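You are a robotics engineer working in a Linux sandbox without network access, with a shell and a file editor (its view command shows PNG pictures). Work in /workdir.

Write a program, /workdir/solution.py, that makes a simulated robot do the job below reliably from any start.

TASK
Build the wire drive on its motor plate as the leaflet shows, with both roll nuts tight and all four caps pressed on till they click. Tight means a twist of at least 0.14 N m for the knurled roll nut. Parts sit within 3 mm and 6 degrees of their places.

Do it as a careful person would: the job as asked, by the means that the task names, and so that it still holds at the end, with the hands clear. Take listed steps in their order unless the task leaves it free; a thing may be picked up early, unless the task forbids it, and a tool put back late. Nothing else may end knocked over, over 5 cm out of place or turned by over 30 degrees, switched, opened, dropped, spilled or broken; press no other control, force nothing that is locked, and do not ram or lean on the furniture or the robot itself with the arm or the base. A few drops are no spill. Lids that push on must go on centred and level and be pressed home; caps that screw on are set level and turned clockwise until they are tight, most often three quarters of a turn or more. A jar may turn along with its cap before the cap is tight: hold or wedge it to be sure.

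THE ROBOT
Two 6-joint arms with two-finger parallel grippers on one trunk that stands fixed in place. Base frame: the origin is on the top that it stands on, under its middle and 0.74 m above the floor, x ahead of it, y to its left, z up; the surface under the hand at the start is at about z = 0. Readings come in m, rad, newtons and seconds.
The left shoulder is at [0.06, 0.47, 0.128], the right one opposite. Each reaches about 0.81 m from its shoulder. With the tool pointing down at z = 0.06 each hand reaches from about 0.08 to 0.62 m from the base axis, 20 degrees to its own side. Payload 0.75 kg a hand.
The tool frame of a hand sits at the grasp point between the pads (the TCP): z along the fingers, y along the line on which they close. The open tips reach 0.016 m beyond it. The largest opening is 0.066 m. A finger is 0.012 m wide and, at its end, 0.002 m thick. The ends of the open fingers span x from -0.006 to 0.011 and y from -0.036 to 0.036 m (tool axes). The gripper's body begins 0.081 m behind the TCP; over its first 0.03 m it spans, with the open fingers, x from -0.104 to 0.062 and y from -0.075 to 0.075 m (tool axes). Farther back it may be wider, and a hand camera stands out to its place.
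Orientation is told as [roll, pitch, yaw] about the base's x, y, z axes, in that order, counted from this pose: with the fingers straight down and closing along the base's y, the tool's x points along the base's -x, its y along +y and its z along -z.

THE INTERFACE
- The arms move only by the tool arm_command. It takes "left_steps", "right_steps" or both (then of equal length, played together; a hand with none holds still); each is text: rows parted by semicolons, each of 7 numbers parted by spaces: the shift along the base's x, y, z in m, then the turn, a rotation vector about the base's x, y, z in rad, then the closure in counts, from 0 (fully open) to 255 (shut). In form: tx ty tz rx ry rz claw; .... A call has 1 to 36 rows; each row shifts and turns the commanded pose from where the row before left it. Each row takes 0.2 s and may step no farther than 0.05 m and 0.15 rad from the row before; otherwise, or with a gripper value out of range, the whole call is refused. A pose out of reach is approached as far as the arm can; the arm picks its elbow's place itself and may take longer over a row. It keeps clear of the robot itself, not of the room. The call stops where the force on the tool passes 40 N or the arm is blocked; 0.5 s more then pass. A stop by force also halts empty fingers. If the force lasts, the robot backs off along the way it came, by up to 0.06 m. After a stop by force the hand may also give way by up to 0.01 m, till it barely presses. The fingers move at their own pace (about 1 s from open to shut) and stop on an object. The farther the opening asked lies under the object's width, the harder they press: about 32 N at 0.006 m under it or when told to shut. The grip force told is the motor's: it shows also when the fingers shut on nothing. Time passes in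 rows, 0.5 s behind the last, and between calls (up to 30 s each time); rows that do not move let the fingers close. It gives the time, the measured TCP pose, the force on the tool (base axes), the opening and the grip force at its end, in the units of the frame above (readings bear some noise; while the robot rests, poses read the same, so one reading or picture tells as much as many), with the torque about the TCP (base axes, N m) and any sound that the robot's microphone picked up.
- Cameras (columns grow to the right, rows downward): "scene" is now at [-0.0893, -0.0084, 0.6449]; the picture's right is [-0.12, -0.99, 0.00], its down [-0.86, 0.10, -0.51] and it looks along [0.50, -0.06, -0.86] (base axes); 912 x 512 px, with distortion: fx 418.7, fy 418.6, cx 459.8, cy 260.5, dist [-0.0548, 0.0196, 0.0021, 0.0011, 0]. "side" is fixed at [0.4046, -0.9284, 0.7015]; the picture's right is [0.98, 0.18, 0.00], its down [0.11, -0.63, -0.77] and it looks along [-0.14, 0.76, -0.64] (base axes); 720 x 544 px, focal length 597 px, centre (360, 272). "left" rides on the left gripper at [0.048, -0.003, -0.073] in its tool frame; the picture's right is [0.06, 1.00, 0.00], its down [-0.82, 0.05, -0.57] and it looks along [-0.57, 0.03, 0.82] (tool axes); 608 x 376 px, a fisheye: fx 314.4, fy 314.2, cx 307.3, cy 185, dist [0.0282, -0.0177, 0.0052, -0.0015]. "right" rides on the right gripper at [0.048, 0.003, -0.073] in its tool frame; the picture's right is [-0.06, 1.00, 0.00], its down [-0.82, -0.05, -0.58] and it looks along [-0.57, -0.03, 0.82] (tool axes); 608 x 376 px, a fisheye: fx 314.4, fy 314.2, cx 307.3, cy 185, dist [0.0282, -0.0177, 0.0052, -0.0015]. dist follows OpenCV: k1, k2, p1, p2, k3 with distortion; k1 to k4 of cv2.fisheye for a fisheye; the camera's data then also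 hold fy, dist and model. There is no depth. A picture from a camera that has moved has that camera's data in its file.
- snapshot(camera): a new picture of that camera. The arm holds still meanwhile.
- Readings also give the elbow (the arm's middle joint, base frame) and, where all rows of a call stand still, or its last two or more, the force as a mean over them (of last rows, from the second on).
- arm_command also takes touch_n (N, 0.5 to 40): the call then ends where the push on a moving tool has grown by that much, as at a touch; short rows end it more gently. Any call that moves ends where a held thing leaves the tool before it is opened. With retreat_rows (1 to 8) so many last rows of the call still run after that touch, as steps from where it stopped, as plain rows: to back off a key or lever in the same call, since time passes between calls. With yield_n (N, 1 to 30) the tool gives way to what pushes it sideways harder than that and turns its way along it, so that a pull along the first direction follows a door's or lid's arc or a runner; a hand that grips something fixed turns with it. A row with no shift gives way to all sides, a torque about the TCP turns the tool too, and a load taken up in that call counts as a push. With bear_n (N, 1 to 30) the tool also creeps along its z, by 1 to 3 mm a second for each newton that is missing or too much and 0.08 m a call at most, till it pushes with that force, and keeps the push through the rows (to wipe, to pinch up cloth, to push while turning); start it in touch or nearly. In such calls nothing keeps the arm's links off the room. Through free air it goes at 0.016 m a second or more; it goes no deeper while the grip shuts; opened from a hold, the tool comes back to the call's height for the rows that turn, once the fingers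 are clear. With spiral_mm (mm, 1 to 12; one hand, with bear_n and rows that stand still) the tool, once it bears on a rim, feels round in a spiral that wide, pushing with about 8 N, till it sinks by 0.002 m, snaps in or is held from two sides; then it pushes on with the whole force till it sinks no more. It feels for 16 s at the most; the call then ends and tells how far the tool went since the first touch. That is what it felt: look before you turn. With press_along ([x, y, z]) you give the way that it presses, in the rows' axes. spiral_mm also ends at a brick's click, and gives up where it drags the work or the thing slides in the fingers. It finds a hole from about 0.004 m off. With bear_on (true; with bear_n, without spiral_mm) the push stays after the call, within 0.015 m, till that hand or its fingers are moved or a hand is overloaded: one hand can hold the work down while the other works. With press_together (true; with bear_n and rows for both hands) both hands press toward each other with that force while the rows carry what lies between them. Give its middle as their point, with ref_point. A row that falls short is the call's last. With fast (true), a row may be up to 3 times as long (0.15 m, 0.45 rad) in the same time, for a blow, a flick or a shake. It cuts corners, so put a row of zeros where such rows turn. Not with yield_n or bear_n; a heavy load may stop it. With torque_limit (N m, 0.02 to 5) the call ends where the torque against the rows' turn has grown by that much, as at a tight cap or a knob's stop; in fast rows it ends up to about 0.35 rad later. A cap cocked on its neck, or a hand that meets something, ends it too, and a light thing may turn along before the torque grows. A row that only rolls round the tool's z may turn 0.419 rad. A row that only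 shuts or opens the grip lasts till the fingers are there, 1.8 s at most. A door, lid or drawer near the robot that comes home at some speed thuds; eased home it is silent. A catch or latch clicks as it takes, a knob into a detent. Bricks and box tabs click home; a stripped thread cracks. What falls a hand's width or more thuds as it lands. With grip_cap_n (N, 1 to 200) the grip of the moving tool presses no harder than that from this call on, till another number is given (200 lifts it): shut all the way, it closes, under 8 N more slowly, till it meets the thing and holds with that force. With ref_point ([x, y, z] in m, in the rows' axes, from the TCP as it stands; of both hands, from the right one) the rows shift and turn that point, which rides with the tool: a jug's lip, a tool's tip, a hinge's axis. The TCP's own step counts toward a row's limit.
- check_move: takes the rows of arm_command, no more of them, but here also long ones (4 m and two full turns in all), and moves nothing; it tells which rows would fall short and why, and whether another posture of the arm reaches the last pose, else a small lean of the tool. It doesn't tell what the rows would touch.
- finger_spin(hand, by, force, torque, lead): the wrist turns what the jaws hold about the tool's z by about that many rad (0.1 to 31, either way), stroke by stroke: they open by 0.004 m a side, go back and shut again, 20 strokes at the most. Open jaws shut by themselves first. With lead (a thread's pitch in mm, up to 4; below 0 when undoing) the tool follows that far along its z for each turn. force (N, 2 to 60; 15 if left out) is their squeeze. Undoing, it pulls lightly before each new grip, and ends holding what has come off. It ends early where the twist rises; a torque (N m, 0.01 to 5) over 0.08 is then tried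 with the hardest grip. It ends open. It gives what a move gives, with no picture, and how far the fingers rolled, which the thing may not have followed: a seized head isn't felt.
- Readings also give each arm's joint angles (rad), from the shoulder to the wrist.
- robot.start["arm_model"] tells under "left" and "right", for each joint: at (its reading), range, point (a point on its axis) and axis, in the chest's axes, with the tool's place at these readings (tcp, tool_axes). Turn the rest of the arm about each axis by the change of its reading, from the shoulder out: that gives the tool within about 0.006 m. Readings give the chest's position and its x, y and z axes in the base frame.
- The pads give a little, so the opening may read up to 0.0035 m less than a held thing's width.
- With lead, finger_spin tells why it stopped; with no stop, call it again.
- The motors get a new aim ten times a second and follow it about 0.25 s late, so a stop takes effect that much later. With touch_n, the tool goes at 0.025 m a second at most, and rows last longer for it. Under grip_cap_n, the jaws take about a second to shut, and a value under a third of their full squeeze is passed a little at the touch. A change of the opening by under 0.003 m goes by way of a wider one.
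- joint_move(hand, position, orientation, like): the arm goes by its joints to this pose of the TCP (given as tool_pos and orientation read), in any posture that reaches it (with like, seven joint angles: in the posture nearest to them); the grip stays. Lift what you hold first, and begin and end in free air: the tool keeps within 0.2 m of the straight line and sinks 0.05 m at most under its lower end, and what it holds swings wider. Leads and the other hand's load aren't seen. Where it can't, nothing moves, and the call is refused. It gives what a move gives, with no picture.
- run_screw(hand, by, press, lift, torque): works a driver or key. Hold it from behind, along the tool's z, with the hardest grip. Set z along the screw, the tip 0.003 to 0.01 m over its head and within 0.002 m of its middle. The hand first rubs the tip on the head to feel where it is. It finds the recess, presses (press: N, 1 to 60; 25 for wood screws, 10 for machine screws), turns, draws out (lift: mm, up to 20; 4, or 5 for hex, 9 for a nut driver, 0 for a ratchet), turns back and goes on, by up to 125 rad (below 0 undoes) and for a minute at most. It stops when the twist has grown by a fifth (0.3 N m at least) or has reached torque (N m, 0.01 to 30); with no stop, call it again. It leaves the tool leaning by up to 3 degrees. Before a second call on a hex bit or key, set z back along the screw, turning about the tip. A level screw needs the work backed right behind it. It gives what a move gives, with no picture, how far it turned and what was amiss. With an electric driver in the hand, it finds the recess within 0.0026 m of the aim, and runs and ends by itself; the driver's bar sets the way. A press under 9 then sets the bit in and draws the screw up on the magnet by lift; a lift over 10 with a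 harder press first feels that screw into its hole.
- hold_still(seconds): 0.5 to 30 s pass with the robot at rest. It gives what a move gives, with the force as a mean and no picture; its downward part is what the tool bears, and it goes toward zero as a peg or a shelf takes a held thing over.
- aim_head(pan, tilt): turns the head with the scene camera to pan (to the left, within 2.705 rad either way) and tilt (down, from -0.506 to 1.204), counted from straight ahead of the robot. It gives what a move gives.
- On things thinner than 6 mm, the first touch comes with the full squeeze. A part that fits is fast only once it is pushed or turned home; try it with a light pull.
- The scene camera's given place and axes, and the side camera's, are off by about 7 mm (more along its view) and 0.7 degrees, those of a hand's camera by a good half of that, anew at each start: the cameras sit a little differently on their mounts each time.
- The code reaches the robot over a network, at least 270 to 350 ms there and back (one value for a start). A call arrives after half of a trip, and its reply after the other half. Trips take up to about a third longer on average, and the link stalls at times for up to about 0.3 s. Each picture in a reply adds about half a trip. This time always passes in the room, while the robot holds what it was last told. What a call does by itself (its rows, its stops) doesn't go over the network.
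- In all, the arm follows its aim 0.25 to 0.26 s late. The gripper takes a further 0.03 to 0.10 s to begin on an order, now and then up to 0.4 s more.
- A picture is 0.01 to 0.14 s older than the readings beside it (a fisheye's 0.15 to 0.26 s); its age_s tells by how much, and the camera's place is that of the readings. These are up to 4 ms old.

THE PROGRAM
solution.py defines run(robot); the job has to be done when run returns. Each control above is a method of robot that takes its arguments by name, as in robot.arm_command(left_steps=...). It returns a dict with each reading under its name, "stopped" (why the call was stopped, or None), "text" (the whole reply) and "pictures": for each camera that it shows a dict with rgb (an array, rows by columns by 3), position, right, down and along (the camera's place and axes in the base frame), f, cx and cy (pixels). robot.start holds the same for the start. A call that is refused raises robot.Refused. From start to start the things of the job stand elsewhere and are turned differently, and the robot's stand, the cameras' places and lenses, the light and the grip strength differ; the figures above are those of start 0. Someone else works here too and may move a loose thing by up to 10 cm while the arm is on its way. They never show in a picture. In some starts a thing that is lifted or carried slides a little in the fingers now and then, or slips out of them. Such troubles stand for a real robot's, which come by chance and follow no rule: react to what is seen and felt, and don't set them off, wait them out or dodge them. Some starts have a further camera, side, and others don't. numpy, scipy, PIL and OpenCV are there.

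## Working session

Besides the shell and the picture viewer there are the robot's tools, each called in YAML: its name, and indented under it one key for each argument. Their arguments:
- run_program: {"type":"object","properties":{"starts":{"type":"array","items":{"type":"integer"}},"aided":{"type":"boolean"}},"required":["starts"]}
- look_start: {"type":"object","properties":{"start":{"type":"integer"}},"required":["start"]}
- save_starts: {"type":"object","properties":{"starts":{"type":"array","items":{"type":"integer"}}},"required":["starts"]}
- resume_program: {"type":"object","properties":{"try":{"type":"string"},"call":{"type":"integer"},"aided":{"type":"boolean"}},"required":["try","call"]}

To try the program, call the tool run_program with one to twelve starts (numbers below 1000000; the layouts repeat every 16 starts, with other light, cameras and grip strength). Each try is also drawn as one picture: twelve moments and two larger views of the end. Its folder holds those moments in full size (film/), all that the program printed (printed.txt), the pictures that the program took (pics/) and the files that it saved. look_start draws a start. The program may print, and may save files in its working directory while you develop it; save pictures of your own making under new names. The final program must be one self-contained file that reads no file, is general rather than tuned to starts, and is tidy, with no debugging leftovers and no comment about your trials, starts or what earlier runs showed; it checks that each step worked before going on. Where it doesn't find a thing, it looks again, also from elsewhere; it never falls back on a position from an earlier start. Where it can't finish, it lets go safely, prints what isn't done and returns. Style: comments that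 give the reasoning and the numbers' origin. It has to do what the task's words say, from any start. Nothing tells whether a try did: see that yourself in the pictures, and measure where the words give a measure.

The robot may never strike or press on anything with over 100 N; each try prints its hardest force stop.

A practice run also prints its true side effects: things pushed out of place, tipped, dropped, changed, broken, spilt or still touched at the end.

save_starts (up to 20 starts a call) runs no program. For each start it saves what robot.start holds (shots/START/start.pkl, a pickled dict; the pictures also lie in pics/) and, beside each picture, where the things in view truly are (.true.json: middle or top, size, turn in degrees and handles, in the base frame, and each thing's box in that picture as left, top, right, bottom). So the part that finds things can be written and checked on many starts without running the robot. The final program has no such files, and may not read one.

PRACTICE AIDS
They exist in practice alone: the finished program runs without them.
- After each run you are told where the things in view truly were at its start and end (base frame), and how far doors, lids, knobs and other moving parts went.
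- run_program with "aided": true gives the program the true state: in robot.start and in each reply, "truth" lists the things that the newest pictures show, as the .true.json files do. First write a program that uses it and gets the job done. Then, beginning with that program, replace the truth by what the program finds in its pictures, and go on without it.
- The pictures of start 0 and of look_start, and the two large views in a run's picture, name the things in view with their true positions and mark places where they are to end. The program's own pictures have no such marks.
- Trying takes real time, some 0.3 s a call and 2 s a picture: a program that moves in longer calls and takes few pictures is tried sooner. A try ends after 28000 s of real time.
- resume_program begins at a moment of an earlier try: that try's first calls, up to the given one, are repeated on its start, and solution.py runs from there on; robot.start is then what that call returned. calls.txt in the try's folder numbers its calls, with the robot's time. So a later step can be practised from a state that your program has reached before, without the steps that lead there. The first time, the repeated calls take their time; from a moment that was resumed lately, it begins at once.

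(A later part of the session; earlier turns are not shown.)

```bash
cd /workdir; ls; wc -l src/*
```

```text
dev
pics
runs
shots
solution.py
src
start0
tmp
   207 src/a_geometry.py
   133 src/b_shapes.py
   190 src/c_edges.py
   198 src/d_models.py
    93 src/e_calibration.py
   215 src/f_arm.py
    96 src/g_bench.py
   264 src/h_planning.py
   243 src/i_finding.py
   219 src/j_scout.py
   169 src/k_handling.py
   259 src/l_job.py
  2286 total
```

```bash
cd /workdir; cat src/k_handling.py src/l_job.py
```

```text
from j_scout import *


# ----------------------------------------------------------------------------------------------
# Taking parts up and setting them down
# ----------------------------------------------------------------------------------------------

class Load:
    """The part in a hand. `frame` is its pose in the tool's axes, `seen` what the camera made of that pose."""

    def __init__(self, arm, kind, grip, frame):
        self.arm, self.kind, self.grip, self.frame = arm, kind, grip, frame
        self.seen, self.score = inverse(arm.mount) @ frame, 0.0

    @property
    def place(self):
        return self.arm.tool @ self.frame

    @property
    def pinch(self):
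        """Where the pads hold the part, in its frame: y runs across the pads and z up."""
        up = unit(self.arm.tool[2, :3] * (1, 0, 1))
        return inverse(self.frame) @ pose(FINGERTIP - 4 * MM * UP, np.array([np.cross([0, 1, 0], up), [0, 1, 0], up]).T)

    def fit(self, view, others, sigmas, starts):
        """The best fit from the last pose and from several steps of the pinch."""
        pinch = self.pinch
        prior = sure(*np.maximum(sigmas, [0.0015, 0.0005, 0.002, 0, 0, 0]), about=pinch)
        fits = [fit_edges(view.picture, [(self.kind.shape, np.eye(4))], nudged(self.seen @ pinch, start) @ inverse(pinch),
                          prior, view.fingers() + others, search=6, centre=self.seen, widths=(4, 2.5, 1.2))
                for start in np.array([(0, 0, 0, 0, 0, 0)] + starts, float)]
        return max(fits, key=lambda fit: fit.score + 0.04 * (fit is fits[0]))

    def adopt(self, fit, sigmas):
        information, gap = fit.tempered(self.kind.size), step_between(self.seen, fit.frame)
        old = self.frame @ self.pinch; pinch = self.pinch  # dev
        self.frame = nudged(self.frame, np.linalg.solve(information + sure(*sigmas, about=self.pinch), information @ gap))
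        log("    moved in hand", round(gap @ information @ gap), np.round(step_between(old, self.frame @ pinch) * [1e3, 1e3, 1e3, 57, 57, 57], 1))  # dev
        self.seen = fit.frame

    def settle(self, view, others):
        """Closing fingers shove and turn a part a little, but it still rests where it lay."""
        sigmas = 0.001, 0.0005, 0.0002, 0.005, 0.008, 0.15 if self.kind.period else 0.003
        turns = [0.08, -0.08, 0.16, -0.16] if self.kind.period > 3 else []
        fit = self.fit(view, others, sigmas, [(0, 0, 0, 0, 0, turn) for turn in turns])
        show("held " + self.kind.name, view, fit)  # dev
        self.score = fit.score
        if fit.score > 0.33:
            self.adopt(fit, sigmas)

    def watch(self, view, others):
        """Follows a part that slides down the pads or tips between them. False where it can't be made out."""
        sigmas = 0.0005, 0.0003, 0.004, 0.01, 0.15, 0.05 if self.kind.period else 0.001
        still = fit_edges(view.picture, [(self.kind.shape, np.eye(4))], self.seen, sure(*[0.1 * MM] * 3, *[0.003] * 3),
                          view.fingers() + others, widths=(1.2,))
        tilts = np.arange(-3, 4) * 0.15 if still.score < 0.6 * self.score else (-0.15, 0, 0.15)
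        fit = self.fit(view, others, sigmas, [(0, 0, -0.008, 0, 0, 0)] + [
            (0, 0, slide, 0, tilt, 0) for slide in (0, -0.004) for tilt in tilts if slide or tilt])
        show("held " + self.kind.name + " %.2f" % still.score, view, fit)  # dev
        # Edges behind the part can lift a wrong pose's score by 0.1, and six errors of noise sum to under 12 in squares.
        gap = step_between(self.seen, fit.frame)
        in_sight = fit.score > 0.55 * self.score
        if in_sight and fit.score > still.score + 0.12 and gap @ fit.tempered(self.kind.size) @ gap > 12:
            self.adopt(fit, sigmas)
        return in_sight


class Handler(Scout):
    def sight_load(self, view):
        in_sight = self.load.watch(view, view.seen(self.bench.bodies()))
        tell_held(self)  # dev
        return in_sight

    def lose(self, part, why):
        self.bench.miss(part)
        raise Setback("the %s %s" % (part.kind.name, why))

    def approach(self, part, pick):
        """Brings the open fingers down around a part, with two looks at it on the way."""
        arm, grasp = pick.arm, pick.grasp
        arm.opening = arm.OPEN
        tool = part.frame @ grasp.frame
        rise = 0.065 + 0.03 * min(tool[2, 0], 0)               # a hand that leans on its camera's side sees less far down
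        self.travel(arm, arm.tool_at(climb(arm, tool, tool[2, 3] + rise)[-1]))
        view = View(arm)
        self.note(view)
        if part not in self.bench.loose:
            raise Setback("the %s no longer lies as it did" % part.kind.name)
        if not self.sight_part(view, part, 0.006):
            self.lose(part, "is not where it seemed to be")
        if crowding_cost(self.bench.room(but=part), part.frame @ grasp.frame, pick.opening, pick.least - 1.5 * MM) == math.inf:
            raise Setback("there is less room around the %s than it seemed" % part.kind.name)
        arm.opening = pick.opening
        arm.check(part.frame @ grasp.frame)
        arm.go(shifted(part.frame @ grasp.frame, 0.03 * UP))
        arm.go(shifted(part.frame @ grasp.frame, 0.01 * UP))
        if not self.sight_part(View(arm), part, 0.002):
            self.lose(part, "is not between the fingers")
        tool, bias = part.frame @ grasp.frame, np.zeros(3)
        for gain in (0.9, 0.6, 0.5):
            arm.come_down_to(shifted(tool, bias))
            error = apply(arm.tool, FINGERTIP) - apply(tool, FINGERTIP)
            bias -= gain * np.clip(error, -3 * MM, 3 * MM)
            log("  at grip", np.round(error * 1000, 1))  # dev
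            if np.linalg.norm(error * (1, 1, 0.6)) < 1.1 * MM:
                break

    def take_up(self, part, pick):
        arm, grip = pick.arm, pick.grasp.grip
        arm.shunned.append(part.frame @ pick.grasp.frame)      # till it has worked
        self.approach(part, pick)
        try:
            arm.set_opening(0.0)
            log("  gripped", round(arm.width * 1000, 1), "off", np.round(step_between(part.frame @ pick.grasp.frame, arm.tool) * 1000, 1), arm.force)  # dev
            if not -4.5 * MM < arm.width - grip.width < 2.5 * MM:              # the pads give by up to 3.5 mm
                self.lose(part, "is not what the fingers closed on")
        except Setback:
            arm.set_opening(pick.opening)
            raise
        held = inverse(arm.tool) @ part.frame
        held[1, 3] -= apply(held, grip.point)[1]               # the fingers have centred it
        self.bench.loose.remove(part)
        self.load = Load(arm, part.kind, grip, held)
        view = View(arm)
        self.load.settle(view, view.seen(self.bench.bodies()))
        arm.shunned.pop()
        arm.go(shifted(arm.tool, 0.03 * UP))

    def let_go(self, arm, opening, ease=True):
        if ease:
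            arm.relax()
        self.load = None
        arm.set_opening(opening)
        arm.go(shifted(arm.tool, CLEAR * UP))

    def set_down(self, goal):
        load = self.load
        self.travel(load.arm, shifted(goal @ inverse(load.frame), 0.025 * UP))
        self.sight_load(View(load.arm))
        tool = goal @ inverse(load.frame)
        if min(finger_height(tool, load.grip.wide), *self.bench.room().gaps(tool, load.grip.wide)) < 0:
            raise Setback("the %s has tipped in the fingers" % load.kind.name)
        load.arm.check(tool)
        load.arm.come_down_to(shifted(tool, 4 * MM * UP))
        load.arm.lower(tool, 3 * MM)
        part = Thing(load.kind, goal, 0.5)
        part.move_to(load.place)
        self.bench.loose.append(part)
        if part.tilt > 0.01:                   # it is yet to be seen how it comes to rest
            self.bench.miss(part)
        self.let_go(load.arm, load.grip.wide)

    def empty_hands(self):
        """After a setback, sets the load down on the table, or notes where it was lost."""
        load, arm = self.load, self.load.arm
        arm.set_opening(0.0)
        if arm.width < 4 * MM:
            self.bench.miss(Thing(load.kind, load.place))
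            self.load = None
            tell_drop(self, load)  # dev
            return
        if arm.tool[2, 3] < 0.16:
            arm.go(shifted(arm.tool, 0.03 * UP))               # off the pin, if it is on one
        self.placed = None
        self.sight_load(View(arm))
        goal = find_spot(arm, self.bench.room(), load.kind, load.grip, inverse(load.frame), load.place[:3, 3])
        if goal is None:
            raise Setback("there is no room to set the %s down" % load.kind.name)
        self.set_down(goal)
from k_handling import *


# ----------------------------------------------------------------------------------------------
# The job
# ----------------------------------------------------------------------------------------------

# Where a part is tried next when it won't go down: (distance in mm, bearing, turn in degrees) in widening rings.
FEELING = [pose((r * MM * math.cos(a * DEG), r * MM * math.sin(a * DEG), 0), rot_z(turn * DEG)) for r, a, turn in (
    (0, 0, 0), (0, 0, 3), (0.7, 0, -3), (0.7, 120, 5), (0.7, 240, -5), (0.9, 60, 1), (0.9, 180, -1), (0.9, 300, 7),
    (1.6, 0, 0), (1.6, 60, 2), (1.6, 120, -2), (1.6, 180, 0), (1.6, 240, 2), (1.6, 300, -2))]
STROKE = 2.5                                   # rad to either side; the wrist's limit is 3.0
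PITCH = 1 * MM                                 # of the nuts' thread
TIGHT = 0.28                                   # N m at the wrist's motor: the task's 0.14 and up to as much of friction

# A part that has been brought over its seat, with the hand's pose for it and the arm's count of clicks till then.
Placed = namedtuple("Placed", "arm seat tool clicks")


class Job(Handler):
    def tool_for(self, place):
        return self.bench.plate.frame @ place @ inverse(self.load.frame)

    def sight_both(self):
        """The load's pose in the plate's frame, from one picture of the two."""
        view = View(self.load.arm)
        if not self.sight_load(view):
            raise Setback("the %s has slipped in the fingers" % self.load.kind.name)
        seen = inverse(view.arm.mount) @ self.load.frame
        plate = self.sight_plate(view, [(self.load.kind.shape, seen)])
        return inverse(inverse(view.camera) @ self.bench.plate.frame if plate is None else plate) @ seen

    def line_up(self, place, bias):
        """Brings the load to a pose over the plate by sight, and gives the bias of the aim that it took."""
        tolerance = (0.3 if self.load.kind in (FEED_ROLL, NUT) else 0.6) * MM
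        for gain in (0.85, 0.6, 0.5, 0.5):
            self.load.arm.come_down_to(self.tool_for(shifted(place, bias)))
            aimed = self.load.arm.reach(self.tool_for(place))
            error = (self.sight_both() - place)[:3, 3]
            # What this picture has just taught about the calibration and the grip is no fault of the aim.
            learnt = (inverse(self.bench.plate.frame) @ self.load.arm.tool_at(aimed) @ self.load.frame - place)[:3, 3]
            log("  over", np.round(error * 1000, 2), "learnt", np.round(learnt * 1000, 1), "bias", np.round(bias * 1000, 1))  # dev
            bias = np.clip(bias - gain * (error - learnt), -3 * MM, 3 * MM)
            if np.linalg.norm(error[:2]) < tolerance:
                break
        return bias

    def insert(self, seat):
        arm, kind = self.load.arm, self.load.kind
        planned = self.tool_for(seat)
        self.travel(arm, shifted(planned, (kind.lead + HOVER) * UP))
        self.placed = Placed(arm, seat, planned, arm.clicks)
        self.sight_both()
        tipped = np.linalg.norm((self.tool_for(seat) - planned)[:3, 2])
        if tipped > (2.5 if kind is NUT else 10) * DEG or min(self.bench.room().gaps(self.tool_for(seat), self.load.grip.loose)) < 0:
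            raise Setback("the %s has tipped in the fingers" % kind.name)
        arm.check(self.tool_for(seat))
        height, bias = kind.lead, np.zeros(3)
        for offset in FEELING:
            if height > kind.lead - 8 * MM:
                bias = self.line_up(shifted(seat @ offset, (kind.lead + 4 * MM) * UP), bias)
            else:                              # it is on its pin, and only its turn can be wrong
                arm.come_down_to(self.tool_for(shifted(seat @ pose(rotation=offset[:3, :3]), bias + (height + 3 * MM) * UP)))
            height = arm.lower(self.tool_for(seat), 3.5 * MM)
            if 3 * MM < height < kind.lead - 2 * MM and kind is not NUT:
                height = arm.lower(self.tool_for(seat), 3 * MM)
            if height < 3 * MM or kind is NUT:
                return
        raise Setback("the %s won't go down on its seat" % kind.name)

    def sight_seat(self, arm, kind, seat):
        """How far over its seat a part sits; None where it is not on it at all."""
        view = View(arm)
        plate = self.sight_plate(view, view.seen([(kind.shape, self.bench.plate.frame @ seat)]))
        plate = inverse(view.camera) @ self.bench.plate.frame if plate is None else plate
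        others = view.fingers() + [(shape, plate @ at) for shape, at in self.bench.assembly()]
        prior = sure(0.0005, 0.0005, 0.004, 0.02, 0.02, 0.08 if kind.period else 0.001)
        fits = [fit_edges(view.picture, [(kind.shape, np.eye(4))], plate @ shifted(seat, height * UP), prior, others, search=4)
                for height in np.arange(0, kind.lead + 3 * MM, 3 * MM)]
        fit = max(fits, key=lambda fit: fit.score + 0.05 * (fit is fits[0]))
        show("seated " + kind.name, view, fit, plate @ seat)  # dev
        tell_truth(self, kind, seat)  # dev
        return step_between(plate @ seat, fit.frame)[2] if fit.score > 0.38 else None

    def stroke(self, arm, seat, free, push=0.0):
        """Turns the nut clockwise about its own axis as far as the wrist goes. False where it resists before that.

        On a nut that has stopped, the pads roll off sideways by 13 mm a radian. So after the first `free` radians,
        the twist and the nut's place between the pads are checked every 0.3 rad.
        """
        axis = pose((self.bench.plate.frame @ seat)[:3, 3])
        turns = np.arange(0, STROKE - arm.angles[5], 0.147)
        aims = arm.aims_along([arm.reach(axis @ pose(rotation=rot_z(-turn)) @ inverse(axis) @ arm.tool) for turn in turns], push)
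        for piece in np.split(np.array(aims), range(max(2, np.sum(turns < free)), len(aims), 2)):
            arm.send(piece)
            off_middle = abs((inverse(arm.tool) @ axis)[0, 3] - FINGERTIP[0])
            DBG.setdefault('tw', []).append((round(arm.twist, 2), round(off_middle * 1000, 1)))  # dev
            if arm.twist > 0.18 or off_middle > 2.5 * MM:
                nut_report(self, arm, seat, "resists")  # dev
                return False
        nut_report(self, arm, seat, "stroke")  # dev
        return True

    def regrip(self, arm, seat):
        """From above the nut, turns the wrist far back and grips anew by sight. Gives the nut's height over its seat."""
        place = pose((self.bench.plate.frame @ seat)[:3, 3])
        tool = place @ Grasp(NUT.grips[0], yaw_of(arm.tool[:3, :3] @ FINGERS_DOWN) + arm.angles[5] + STROKE, 0.0).frame
        arm.follow(between(arm.angles, arm.reach(shifted(tool, CLEAR * UP))))
        height = self.sight_seat(arm, NUT, seat)
        if height is None:
            raise Setback("the roll nut is not on its stud")
        arm.come_down_to(shifted(tool, max(height, 0) * UP))
        arm.set_opening(0.0)
        nut_report(self, arm, seat, "shut")  # dev
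        return height

    @staticmethod
    def tighten(arm):
        """Winds the wrist's servo up against the nut, to about where the pads slip. True if the nut bore enough."""
        twists = [0.0]
        while len(twists) < 16 and twists[-1] < 0.37:
            arm.put(np.r_[arm.aim[:5], arm.angles[5] + 0.05])
            twists.append(arm.twist)
        log("  wind", np.round(twists, 2))  # dev
        return max(twists) > TIGHT

    def start_thread(self, arm, seat):
        self.stroke(arm, seat, 0.0, push=2.0)
        low = arm.tool
        arm.send(arm.aims_along([arm.reach(shifted(low, 5 * MM * UP))]))       # a pull of 4 N at the most
        nut_report(self, arm, seat, "pull")  # dev
        if (arm.tool - low)[2, 3] > 2.5 * MM:
            raise Setback("the roll nut hasn't caught its thread")

    def screw_down(self, arm, seat):
        """Turns a nut that has caught its thread till it is tight. False if it doesn't get so."""
        free = True
        for _ in range(12):                    # the thread has 5.2 turns, which is 7 strokes
            try:
                height = self.regrip(arm, seat)
                if not free and height < 1.8 * MM and self.tighten(arm):
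                    return True
                free = self.stroke(arm, seat, (height - 1.8 * MM) / PITCH * 2 * math.pi)
            finally:
                self.let_go(arm, NUT.grips[0].wide)
        return False

    def press_on(self, arm, kind, seat):
        """Presses a cap that stands on its pin with the shut fingertips, ever harder till it clicks."""
        clicks = arm.clicks
        arm.set_opening(0.0)
        lowest = FINGERTIP - np.clip(8 * arm.tool[2, 0], -1, 1) * np.array([FINGERTIP_HALF, 0, 0])
        top = apply(self.bench.plate.frame @ seat, kind.shape.corners[:, 2].max() * UP)
        touching = shifted(arm.tool, top - apply(arm.tool, lowest))
        arm.come_down_to(shifted(touching, 6 * MM * UP))
        arm.lower(touching, 3.5 * MM)
        home = arm.reach(shifted(arm.tool, -1 * MM * UP))
        for push in (6, 10, 14, 18, 22):
            if arm.clicks == clicks and (arm.tool - touching)[2, 3] > -5 * MM:
                arm.put(arm.aims_along([home], push)[0])
                log("  push", push, np.round((arm.tool - touching)[:3, 3] * 1000, 1), arm.force)  # dev
        arm.go(shifted(touching, 0.018 * UP))
        arm.set_opening(arm.OPEN)

    def carry(self, kind, seat):
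        """Takes a part of a kind to its seat, or to a place on the way there."""
        if not (self.survey([kind]) or self.survey([kind]) or self.bench.lying(kind)):
            raise Failure("no %s is to be found" % kind.name)
        parts = sorted(self.bench.lying(kind), key=lambda part: -part.score)[:self.bench.to_fit(kind)]
        part = max(parts, key=lambda part: (part.frame[2, 3] > PLATE_HEIGHT, part.frame[1, 3] * seat[1, 3]))
        plan = plan_carry(self.arms, self.bench.room(but=part), part, self.bench.plate.frame @ seat)
        log("##", kind.name, np.round(part.frame[:2, 3], 3), "TILT %.0f -> %.0f" % (part.tilt / DEG, Thing(kind, plan.goal).tilt / DEG) * int(part.tilt > 0.1), plan.pick.arm.side, "cost %.1f" % plan.cost, "lean %.0f" % (plan.pick.grasp.lean / DEG), "final" if plan.final else np.round(plan.goal[:2, 3], 3), clock())  # dev
        arm, grip, seat = plan.pick.arm, plan.pick.grasp.grip, inverse(self.bench.plate.frame) @ plan.goal
        self.take_up(part, plan.pick)
        fumble(self)  # dev
        if not plan.final:
            self.set_down(plan.goal)
        elif kind is NUT:                      # begin with the wrist turned far back, for a long first stroke
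            self.insert(seat @ pose(rotation=rot_z(arm.reach(self.tool_for(seat))[5] + STROKE)))
            self.start_thread(arm, seat)
            self.let_go(arm, grip.wide)
        else:
            self.insert(seat)
            self.let_go(arm, grip.loose, ease=kind not in CAPS)                # easing off may pull enough to pop a cap

    def check_seat(self, kind, most):
        """Makes sure that the part just placed is no higher than `most` over its seat; else it is to be fetched anew."""
        arm, seat, tool, _ = self.placed
        for rise in (CLEAR, CLEAR + 0.015):
            above = shifted(tool, rise * UP)
            if np.linalg.norm((arm.tool - above)[:3, 3]) > 0.012:
                self.travel(arm, above)
            if arm.opening < arm.OPEN:
                arm.set_opening(arm.OPEN)
            height = self.sight_seat(arm, kind, seat)
            if height is not None and height < most:
                return
        self.placed = None
        if height is None:
            self.lose(Thing(kind, self.bench.plate.frame @ seat), "is not on its seat")
        self.bench.loose.append(Thing(kind, self.bench.plate.frame @ shifted(seat, height * UP)))
        raise Setback("the %s is stuck %.0f mm over its seat" % (kind.name, height / MM))

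    def build_in(self, kind, seat):
        """One step of the leaflet. After a setback, it goes on from where it had got to."""
        if self.load:
            self.empty_hands()
        for _ in range(4):                     # up to two carries to stand a part up, and one to pass it on
            if not self.placed:
                self.carry(kind, seat)
        if not self.placed:
            raise Setback("the %s hasn't got to its seat" % kind.name)
        arm, seat, _, clicks = self.placed
        self.check_seat(kind, kind.lead + 1 * MM if kind in (NUT, *CAPS) else 2.5 * MM)
        if kind is NUT and not self.screw_down(arm, seat):
            self.check_seat(kind, 4 * MM)
            raise Setback("the roll nut is not tight")
        if kind in CAPS and arm.clicks <= clicks:
            self.press_on(arm, kind, seat)
            self.check_seat(kind, 2.5 * MM if arm.clicks > clicks else 0.7 * MM)       # unclicked, it sits 1.5 mm high
        self.bench.fitted.append((kind, seat))
        self.placed = None

    def clear_hands(self):
        if self.load:
            self.empty_hands()
        for arm in self.arms:
            self.park(arm)

    def get_ready(self):
        persevere(3, self.find_fixtures)
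        for arm in self.arms:
            persevere(3, self.calibrate, arm)
        self.lookouts = Lookouts(self.arms, self.bench)
        checkpoint(self, -1)  # dev
        self.survey(KINDS)

    def build(self):
        for kind, seat in STEPS[len(self.bench.fitted):]:
            checkpoint(self, len(self.bench.fitted))  # dev
            persevere(12, self.build_in, kind, seat)


def run(robot):
    job = Job(robot)
    job = dev_job(job)  # dev
    try:
        job.get_ready()
        job.build()
    except Failure as failure:
        print("Can't finish:", failure)
        print("Not fitted:", ", ".join(kind.name for kind, _ in STEPS[len(job.bench.fitted):]))
    else:
        print("The wire drive is built: both nuts are tight and all four caps are pressed home.")
    try:
        if job.bench.plate:
            persevere(4, job.clear_hands)
    except Failure as failure:
        print("The hands are not clear:", failure)
```

```bash
cd /workdir; cat src/f_arm.py src/g_bench.py
```

```text
from e_calibration import *


# ----------------------------------------------------------------------------------------------
# One arm
# ----------------------------------------------------------------------------------------------

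class Setback(Exception):
    """A step went wrong in a way that another attempt may mend."""


class Failure(Exception):
    """The job can't go on."""


def persevere(attempts, action, *arguments):
    """Tries an action till it ends without a setback."""
    for _ in range(attempts):
        try:
            return action(*arguments)
        except Setback as setback:
            print("Setback:", setback)
    raise Failure("%d attempts in a row went wrong" % attempts)


class Arm:
    """Moves an arm by true poses, making up for the errors of its readings and for its soft, sticky joints."""

    OPEN = 66 * MM
    STIFFNESS = np.array([43, 265, 227, 78, 37, 10.4])     # N m / rad of the servos

    def __init__(self, robot, side):
        self.robot, self.side = robot, side
        self.kinematics = Kinematics(robot.start, side)
        self.errors, self.doubt = 0 * Calibration.PRIOR, np.diag(Calibration.PRIOR ** 2)
        self.clicks = 0                        # caps heard to snap on, less those heard to pop off
        self.take(robot.start)
        self.lens = Picture(robot.start["pictures"][side])
        self.told_mount = inverse(self.tool) @ self.lens.told
        self.opening = self.OPEN               # as commanded; `width` is what is read
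        self.aim = None                        # the joint angles that the servos are told, where known
        self.shunned = []                      # poses at which something has gone wrong

    def take(self, reply):
        self.readings = reply[self.side + "_joint angles"]
        self.angles = self.kinematics.from_readings(self.readings)
        self.width = reply[self.side + "_gripper_width"]
        self.force = np.array(reply[self.side + "_wrist_force"], float)  # dev
        self.moment = np.array(reply[self.side + "_moment"], float)
        heard = " ".join(re.findall(r"heard: (.*)", reply.get("text", "")))
        self.clicks += heard.count("snap") - heard.count("pop")
        return reply

    def accept(self, reply):
        """Takes a move's readings. A stop is a setback, and leaves the aim unknown."""
        self.take(reply)
        if reply["stopped"] or "out of reach" in reply["text"]:
            self.aim = None
            raise Setback("the %s arm stopped: %s" % (self.side, reply["stopped"] or "out of reach"))

    @property
    def mount(self):
        return nudged(self.told_mount, self.errors[6:12])

    @property
    def base(self):
        shoulder = self.kinematics.shoulder
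        return pose(shoulder + self.errors[12:15], rot([*self.errors[15:], 0])) @ pose(-shoulder)

    @property
    def tool(self):
        return self.tool_at(self.angles)

    @property
    def twist(self):
        """The wrist's clockwise torque: the mean of what its servo's lag and its motor's reading tell."""
        return (self.STIFFNESS[5] * (self.aim - self.angles)[5] + self.moment[2]) / 2

    def tool_at(self, angles):
        return self.base @ self.kinematics.tool(angles + self.errors[:6])

    def angles_for(self, tool, margin=0.03):
        """What the joints read at a true pose; None where the arm can't get there."""
        angles = self.kinematics.solve(inverse(self.base) @ tool)
        if angles is None:
            return None
        angles = wrap(angles - self.errors[:6])
        # The robot won't straighten the elbow to under 0.15 rad, and a straight wrist would spin the forearm.
        bent = min(angles[2], angles[4]) > 0.2 + margin
        return angles if bent and self.kinematics.within_limits(angles, margin) else None

    def reach(self, tool):
        angles = self.angles_for(tool, 0.0)
        if angles is None:
            raise Setback("out of the %s arm's reach" % self.side)
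        return angles

    def lag(self, angles, sense):
        """Reading minus aim at rest: the sag under the arm's weight, less the friction's play (both measured)."""
        links = self.kinematics.links(angles)
        outward = np.array([math.cos(angles[0]), math.sin(angles[0]), 0])
        elbow, wrist, tip = ((links[i][:3, 3] - links[0][:3, 3]) @ outward for i in (2, 4, 6))
        sag = np.array([0, 37 * wrist, 28 * (wrist - elbow), 0, 150 * (tip - wrist), 0])
        play = np.array([3.5, 1.5 + 25 * wrist, 7.5, 4, 5, 2.7])
        return (sag - sense * play) * 1e-3

    def aims_along(self, path, pushes=0.0):
        """The aims that take the joints through `path`, while the tool pushes down by so many newtons."""
        aims, settled, sense = [], self.angles.copy(), np.zeros(6)
        for angles, push in zip(path, np.broadcast_to(pushes, len(path))):
            turning = np.abs(angles - settled) > 0.0007        # half a step of the encoders
            sense[turning] = np.sign(angles - settled)[turning]
            settled[turning] = angles[turning]
            strain = -push * self.kinematics.jacobian(angles + self.errors[:6])[2] / self.STIFFNESS
            if push:
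                sense[1:3] = np.sign(strain[1:3])
            aims.append(settled - self.lag(settled, sense) + strain)
        return aims

    def rows(self, aims):
        """A row for each aim, and more where a step is too long."""
        rows, last = [], self.kinematics.tool(self.aim)
        claw = 255 * (1 - min(self.opening / self.OPEN, 1.0))
        for aim in aims:
            tool = self.kinematics.tool(aim)
            step = np.r_[tool[:3, 3] - last[:3, 3], rotvec(tool[:3, :3] @ last[:3, :3].T)]
            count = 1 + int(max(np.linalg.norm(step[:3]) / 0.049, np.linalg.norm(step[3:]) / 0.149))
            rows += [" ".join("%.6f" % value for value in step / count) + " %.0f" % claw] * count
            last = tool
        return [{self.side + "_steps": "; ".join(rows[first:first + 36])} for first in range(0, len(rows), 36)]

    def send(self, aims, **limits):
        if self.aim is None:
            self.relax()
        calls, self.aim = self.rows(aims), aims[-1]
        for steps in calls:
            self.accept(self.robot.arm_command(**steps, **limits))

    def check(self, goal):
        """Asks the robot about the straight way to a pose: it keeps a margin of its own from its body."""
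        reply = self.robot.check_move(**self.rows(self.aims_along([self.reach(goal)]))[0])
        if "short by" in reply["text"]:
            self.shunned += [goal] * 3
            raise Setback("the %s arm would come too near the robot's body" % self.side)

    def put(self, aim):
        """Sets an aim close by. Rows come to rest with a scatter of 1 mm, joint_move with a third of that."""
        tool = self.kinematics.tool(aim)
        turn = tool[:3, :3] @ FINGERS_DOWN
        orientation = [math.atan2(turn[2, 1], turn[2, 2]), -math.asin(turn[2, 0]), yaw_of(turn)]
        try:
            reply = self.robot.joint_move(hand=self.side, position=tool[:3, 3].tolist(), orientation=orientation,
                                          like=self.readings)
        except self.robot.Refused:
            log("joint_move refused", traceback.format_exc()[-200:])  # dev
            if self.aim is None:
                self.aim = self.angles
            self.send([aim])
        else:
            self.aim = aim
            self.accept(reply)

    def relax(self):
        """Aims at where the arm is, so that it neither moves nor presses."""
        self.put(self.aims_along([self.angles])[0])

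    def follow(self, path):
        """Goes through joint angles in free air."""
        aims = self.aims_along(path)
        if len(aims) > 1:
            self.send(aims[:-1])
        self.put(aims[-1])
        if np.abs(self.angles - path[-1]).max() > 0.04:
            raise Setback("the %s arm fell short" % self.side)

    def go(self, goal, pace=12 * MM):
        """Goes along the straight line to a pose."""
        start = self.tool
        step = step_between(start, goal)
        count = max(2, math.ceil(np.linalg.norm(step[:3]) / pace), math.ceil(np.linalg.norm(step[3:]) / 0.12))
        self.follow([self.reach(nudged(start, step * (i + 1) / count)) for i in range(count)])

    def come_down_to(self, goal):
        """Arrives from 5 mm above and a little aside, so that every joint has just turned the same way as ever.

        A joint at rest breaks loose with a jump of about 1 mm at the tool, so no finer trim is had without that.
        """
        run_up = self.reach(shifted(goal, 5 * MM * UP)) + (0.007, 0, 0, -0.014, 0, 0.014)
        for aim in self.aims_along([run_up, self.reach(goal)]):
            self.put(aim - (0, 0.0015, 0, 0, -0.0025, 0))      # so far the shoulder and wrist coast after a short step
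        DBG['servo'].append(dict(side=self.side, n=DBG['n'], want=self.reach(goal), run_up=run_up, q=self.angles))  # dev

    def lower(self, goal, overtravel):
        """Goes on down after `come_down_to` till the tool trails its aim by `overtravel`, which presses 0.85 N a mm.

        Each joint's lag is left as it is. Gives the height over the pose `goal` at which the tool has stopped.
        """
        meant = height = (self.tool - goal)[2, 3]
        trace = [meant]  # dev
        while height - meant < overtravel and meant > -overtravel - 3 * MM:
            depth = min(4 * MM, overtravel + 1.5 * MM - (height - meant))
            clicks = self.clicks
            self.put(self.aim + self.reach(shifted(self.tool, -depth * UP)) - self.angles)
            meant, height = meant - depth, (self.tool - goal)[2, 3]
            trace.append(height)  # dev
            if self.clicks > clicks:
                break
        log("  lower", np.round(np.array(trace) * 1000, 1), self.force)  # dev
        return height

    def set_opening(self, opening):
        if self.aim is None:
            self.relax()
        self.opening = opening
        self.send([self.aim])
from f_arm import *


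# ----------------------------------------------------------------------------------------------
# What is where, and the room that the hand has
# ----------------------------------------------------------------------------------------------

# The robot's own parts on the table: the head's post, which leans backwards, and an arm's foot and turret.
POST = Shape([disc(50, 0, 25, "unknown"), disc(38, 0, 75, "unknown"),
              Solid([turned([(24, 0), (24, 1)], "unknown", x).rings[0] / MM + (0, 0, z) for x, z in ((0, 0), (-75, 400))],
                    "unknown", 12)])
FOOT = Shape([turned([(110, 0), (110, 8)], "unknown", corners=8), disc(72, 0, 80, "unknown"),
              disc(82, 80, 250, "unknown"), block(-195, -60, -50, 50, 0, 80, "unknown", 8)])
PLATE_HULL = Shape([block(-63, 92, -113, 113, -70, 0, "unknown", 50), block(-67, 96, -123, 123, -70, -63, "unknown", 50),
                    block(-40, 84, -102, 102, 0, 22, "unknown", 50)])
LEAFLET_HULL = Shape([Solid([rectangle(-4, 270, -214, 214, 0), rectangle(146, 156, -214, 214, 263)], "unknown", 50)])

# The plate is bolted near the middle of a table of 0.8 x 1.4 m, with a wall behind (plate's frame, from head pictures).
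TABLE_MIDDLE, TABLE_HALF, WALL = np.array([0.02, 0.0]), np.array([0.4, 0.7]), 0.45


class Bench:
    """The plate, the parts that are fitted on it (kind, seat) and those that lie about."""

    def __init__(self, arms):
        self.plate = self.leaflet = None       # the leaflet's pose is kept in the plate's frame
        self.fitted, self.loose = [], []
        self.strays = {}                       # where a part of each kind was last, if one has gone astray
        self.robot_bodies = [(POST, np.eye(4))] + [(FOOT, pose((*arm.kinematics.shoulder[:2], 0))) for arm in arms]
        # Points on what edges alone don't cover: the card, the plate's top, the stand under it and the wall.
        self.card = grid([0], np.arange(-0.21, 0.211, 0.01), np.arange(0, 0.3, 0.01)) @ LEAFLET_LEAN.T
        self.faces = np.vstack([grid(np.linspace(-0.056, 0.086, 19), np.linspace(-0.106, 0.106, 27), [0]),
                                grid([-0.056, 0.086], np.linspace(-0.106, 0.106, 27), np.arange(-0.06, 0, 0.01)),
                                grid(np.linspace(-0.056, 0.086, 19), [-0.106, 0.106], np.arange(-0.06, 0, 0.01)),
                                grid([WALL], np.arange(-0.8, 0.8, 0.02), np.arange(-0.06, 0.5, 0.02))])

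    def to_fit(self, kind):
        return sum(other is kind for other, _ in STEPS) - sum(other is kind for other, _ in self.fitted)

    def lying(self, kind):
        return [part for part in self.loose if part.kind is kind]

    def miss(self, part):
        self.strays[part.kind] = part.middle * (1, 1, 0)
        if part in self.loose:
            self.loose.remove(part)

    def wanted(self):
        """The parts that are still to be fitted, in each way that they may lie. Only strays can have toppled."""
        return [Thing(kind, lie) for kind in KINDS if self.to_fit(kind)
                for lie in (kind.lies if kind in self.strays else [kind.resting(np.eye(3))])]

    def on_table(self, points, margin):
        return np.all(np.abs(apply(inverse(self.plate.frame), points)[:, :2] - TABLE_MIDDLE) < TABLE_HALF - margin, axis=1)

    def assembly(self):
        """The plate with what is fitted, in the plate's frame."""
        return [(PLATE, np.eye(4))] + [(kind.shape, seat) for kind, seat in self.fitted]

    def bodies(self, but=None):
        return ([(shape, self.plate.frame @ at) for shape, at in self.assembly() + [(LEAFLET, self.leaflet)]]
                + [(part.kind.shape, part.frame) for part in self.loose if part is not but] + self.robot_bodies)

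    def screens(self):
        """What always hides a part of the table, in rough shapes."""
        return [(PLATE_HULL, self.plate.frame), (LEAFLET_HULL, self.plate.frame @ self.leaflet)] + self.robot_bodies

    def room(self, but=None):
        faces = apply(self.plate.frame, np.vstack([self.faces, apply(self.leaflet, self.card)]))
        return Room(np.vstack([apply(at, shape.cloud) for shape, at in self.bodies(but)] + [faces]))


class Room:
    """Tells how far the hand stays from a cloud of points on everything that it must not touch."""

    AMPLE = 30 * MM

    def __init__(self, points):
        self.points, self.tree = points, cKDTree(points)

    def around(self, position, radius=0.3):
        near = np.linalg.norm(self.points[:, :2] - position[:2], axis=1) < radius
        return Room(np.vstack([self.points[near], [9.0, 9.0, 9.0]]))

    def gaps(self, tool, opening):
        """The least distance of the fingers, and of the rest of the hand; `AMPLE` at most."""
        local = (self.points - tool[:3, 3]) @ tool[:3, :3]
        local = local[(local[:, 2] < 0.016 + self.AMPLE) & (np.abs(local[:, 1]) < 0.075 + self.AMPLE)
                      & (np.abs(local[:, 0] + 0.02) < 0.085 + self.AMPLE)]
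        hand = HAND.distance(local[local[:, 2] < self.AMPLE - 0.068]).min(initial=self.AMPLE)
        local[:, 1] = np.abs(local[:, 1]) - opening / 2
        return (FINGER_HULL.distance(local).min(initial=self.AMPLE),
                min(hand, apply(tool, HAND.corners)[:, 2].min(), apply(tool, FINGER_HULL.corners[:8])[:, 2].min()))

    def gap_of(self, shape, frame):
        return min(self.AMPLE, self.tree.query(apply(frame, shape.cloud[::4]), distance_upper_bound=self.AMPLE)[0].min())
```

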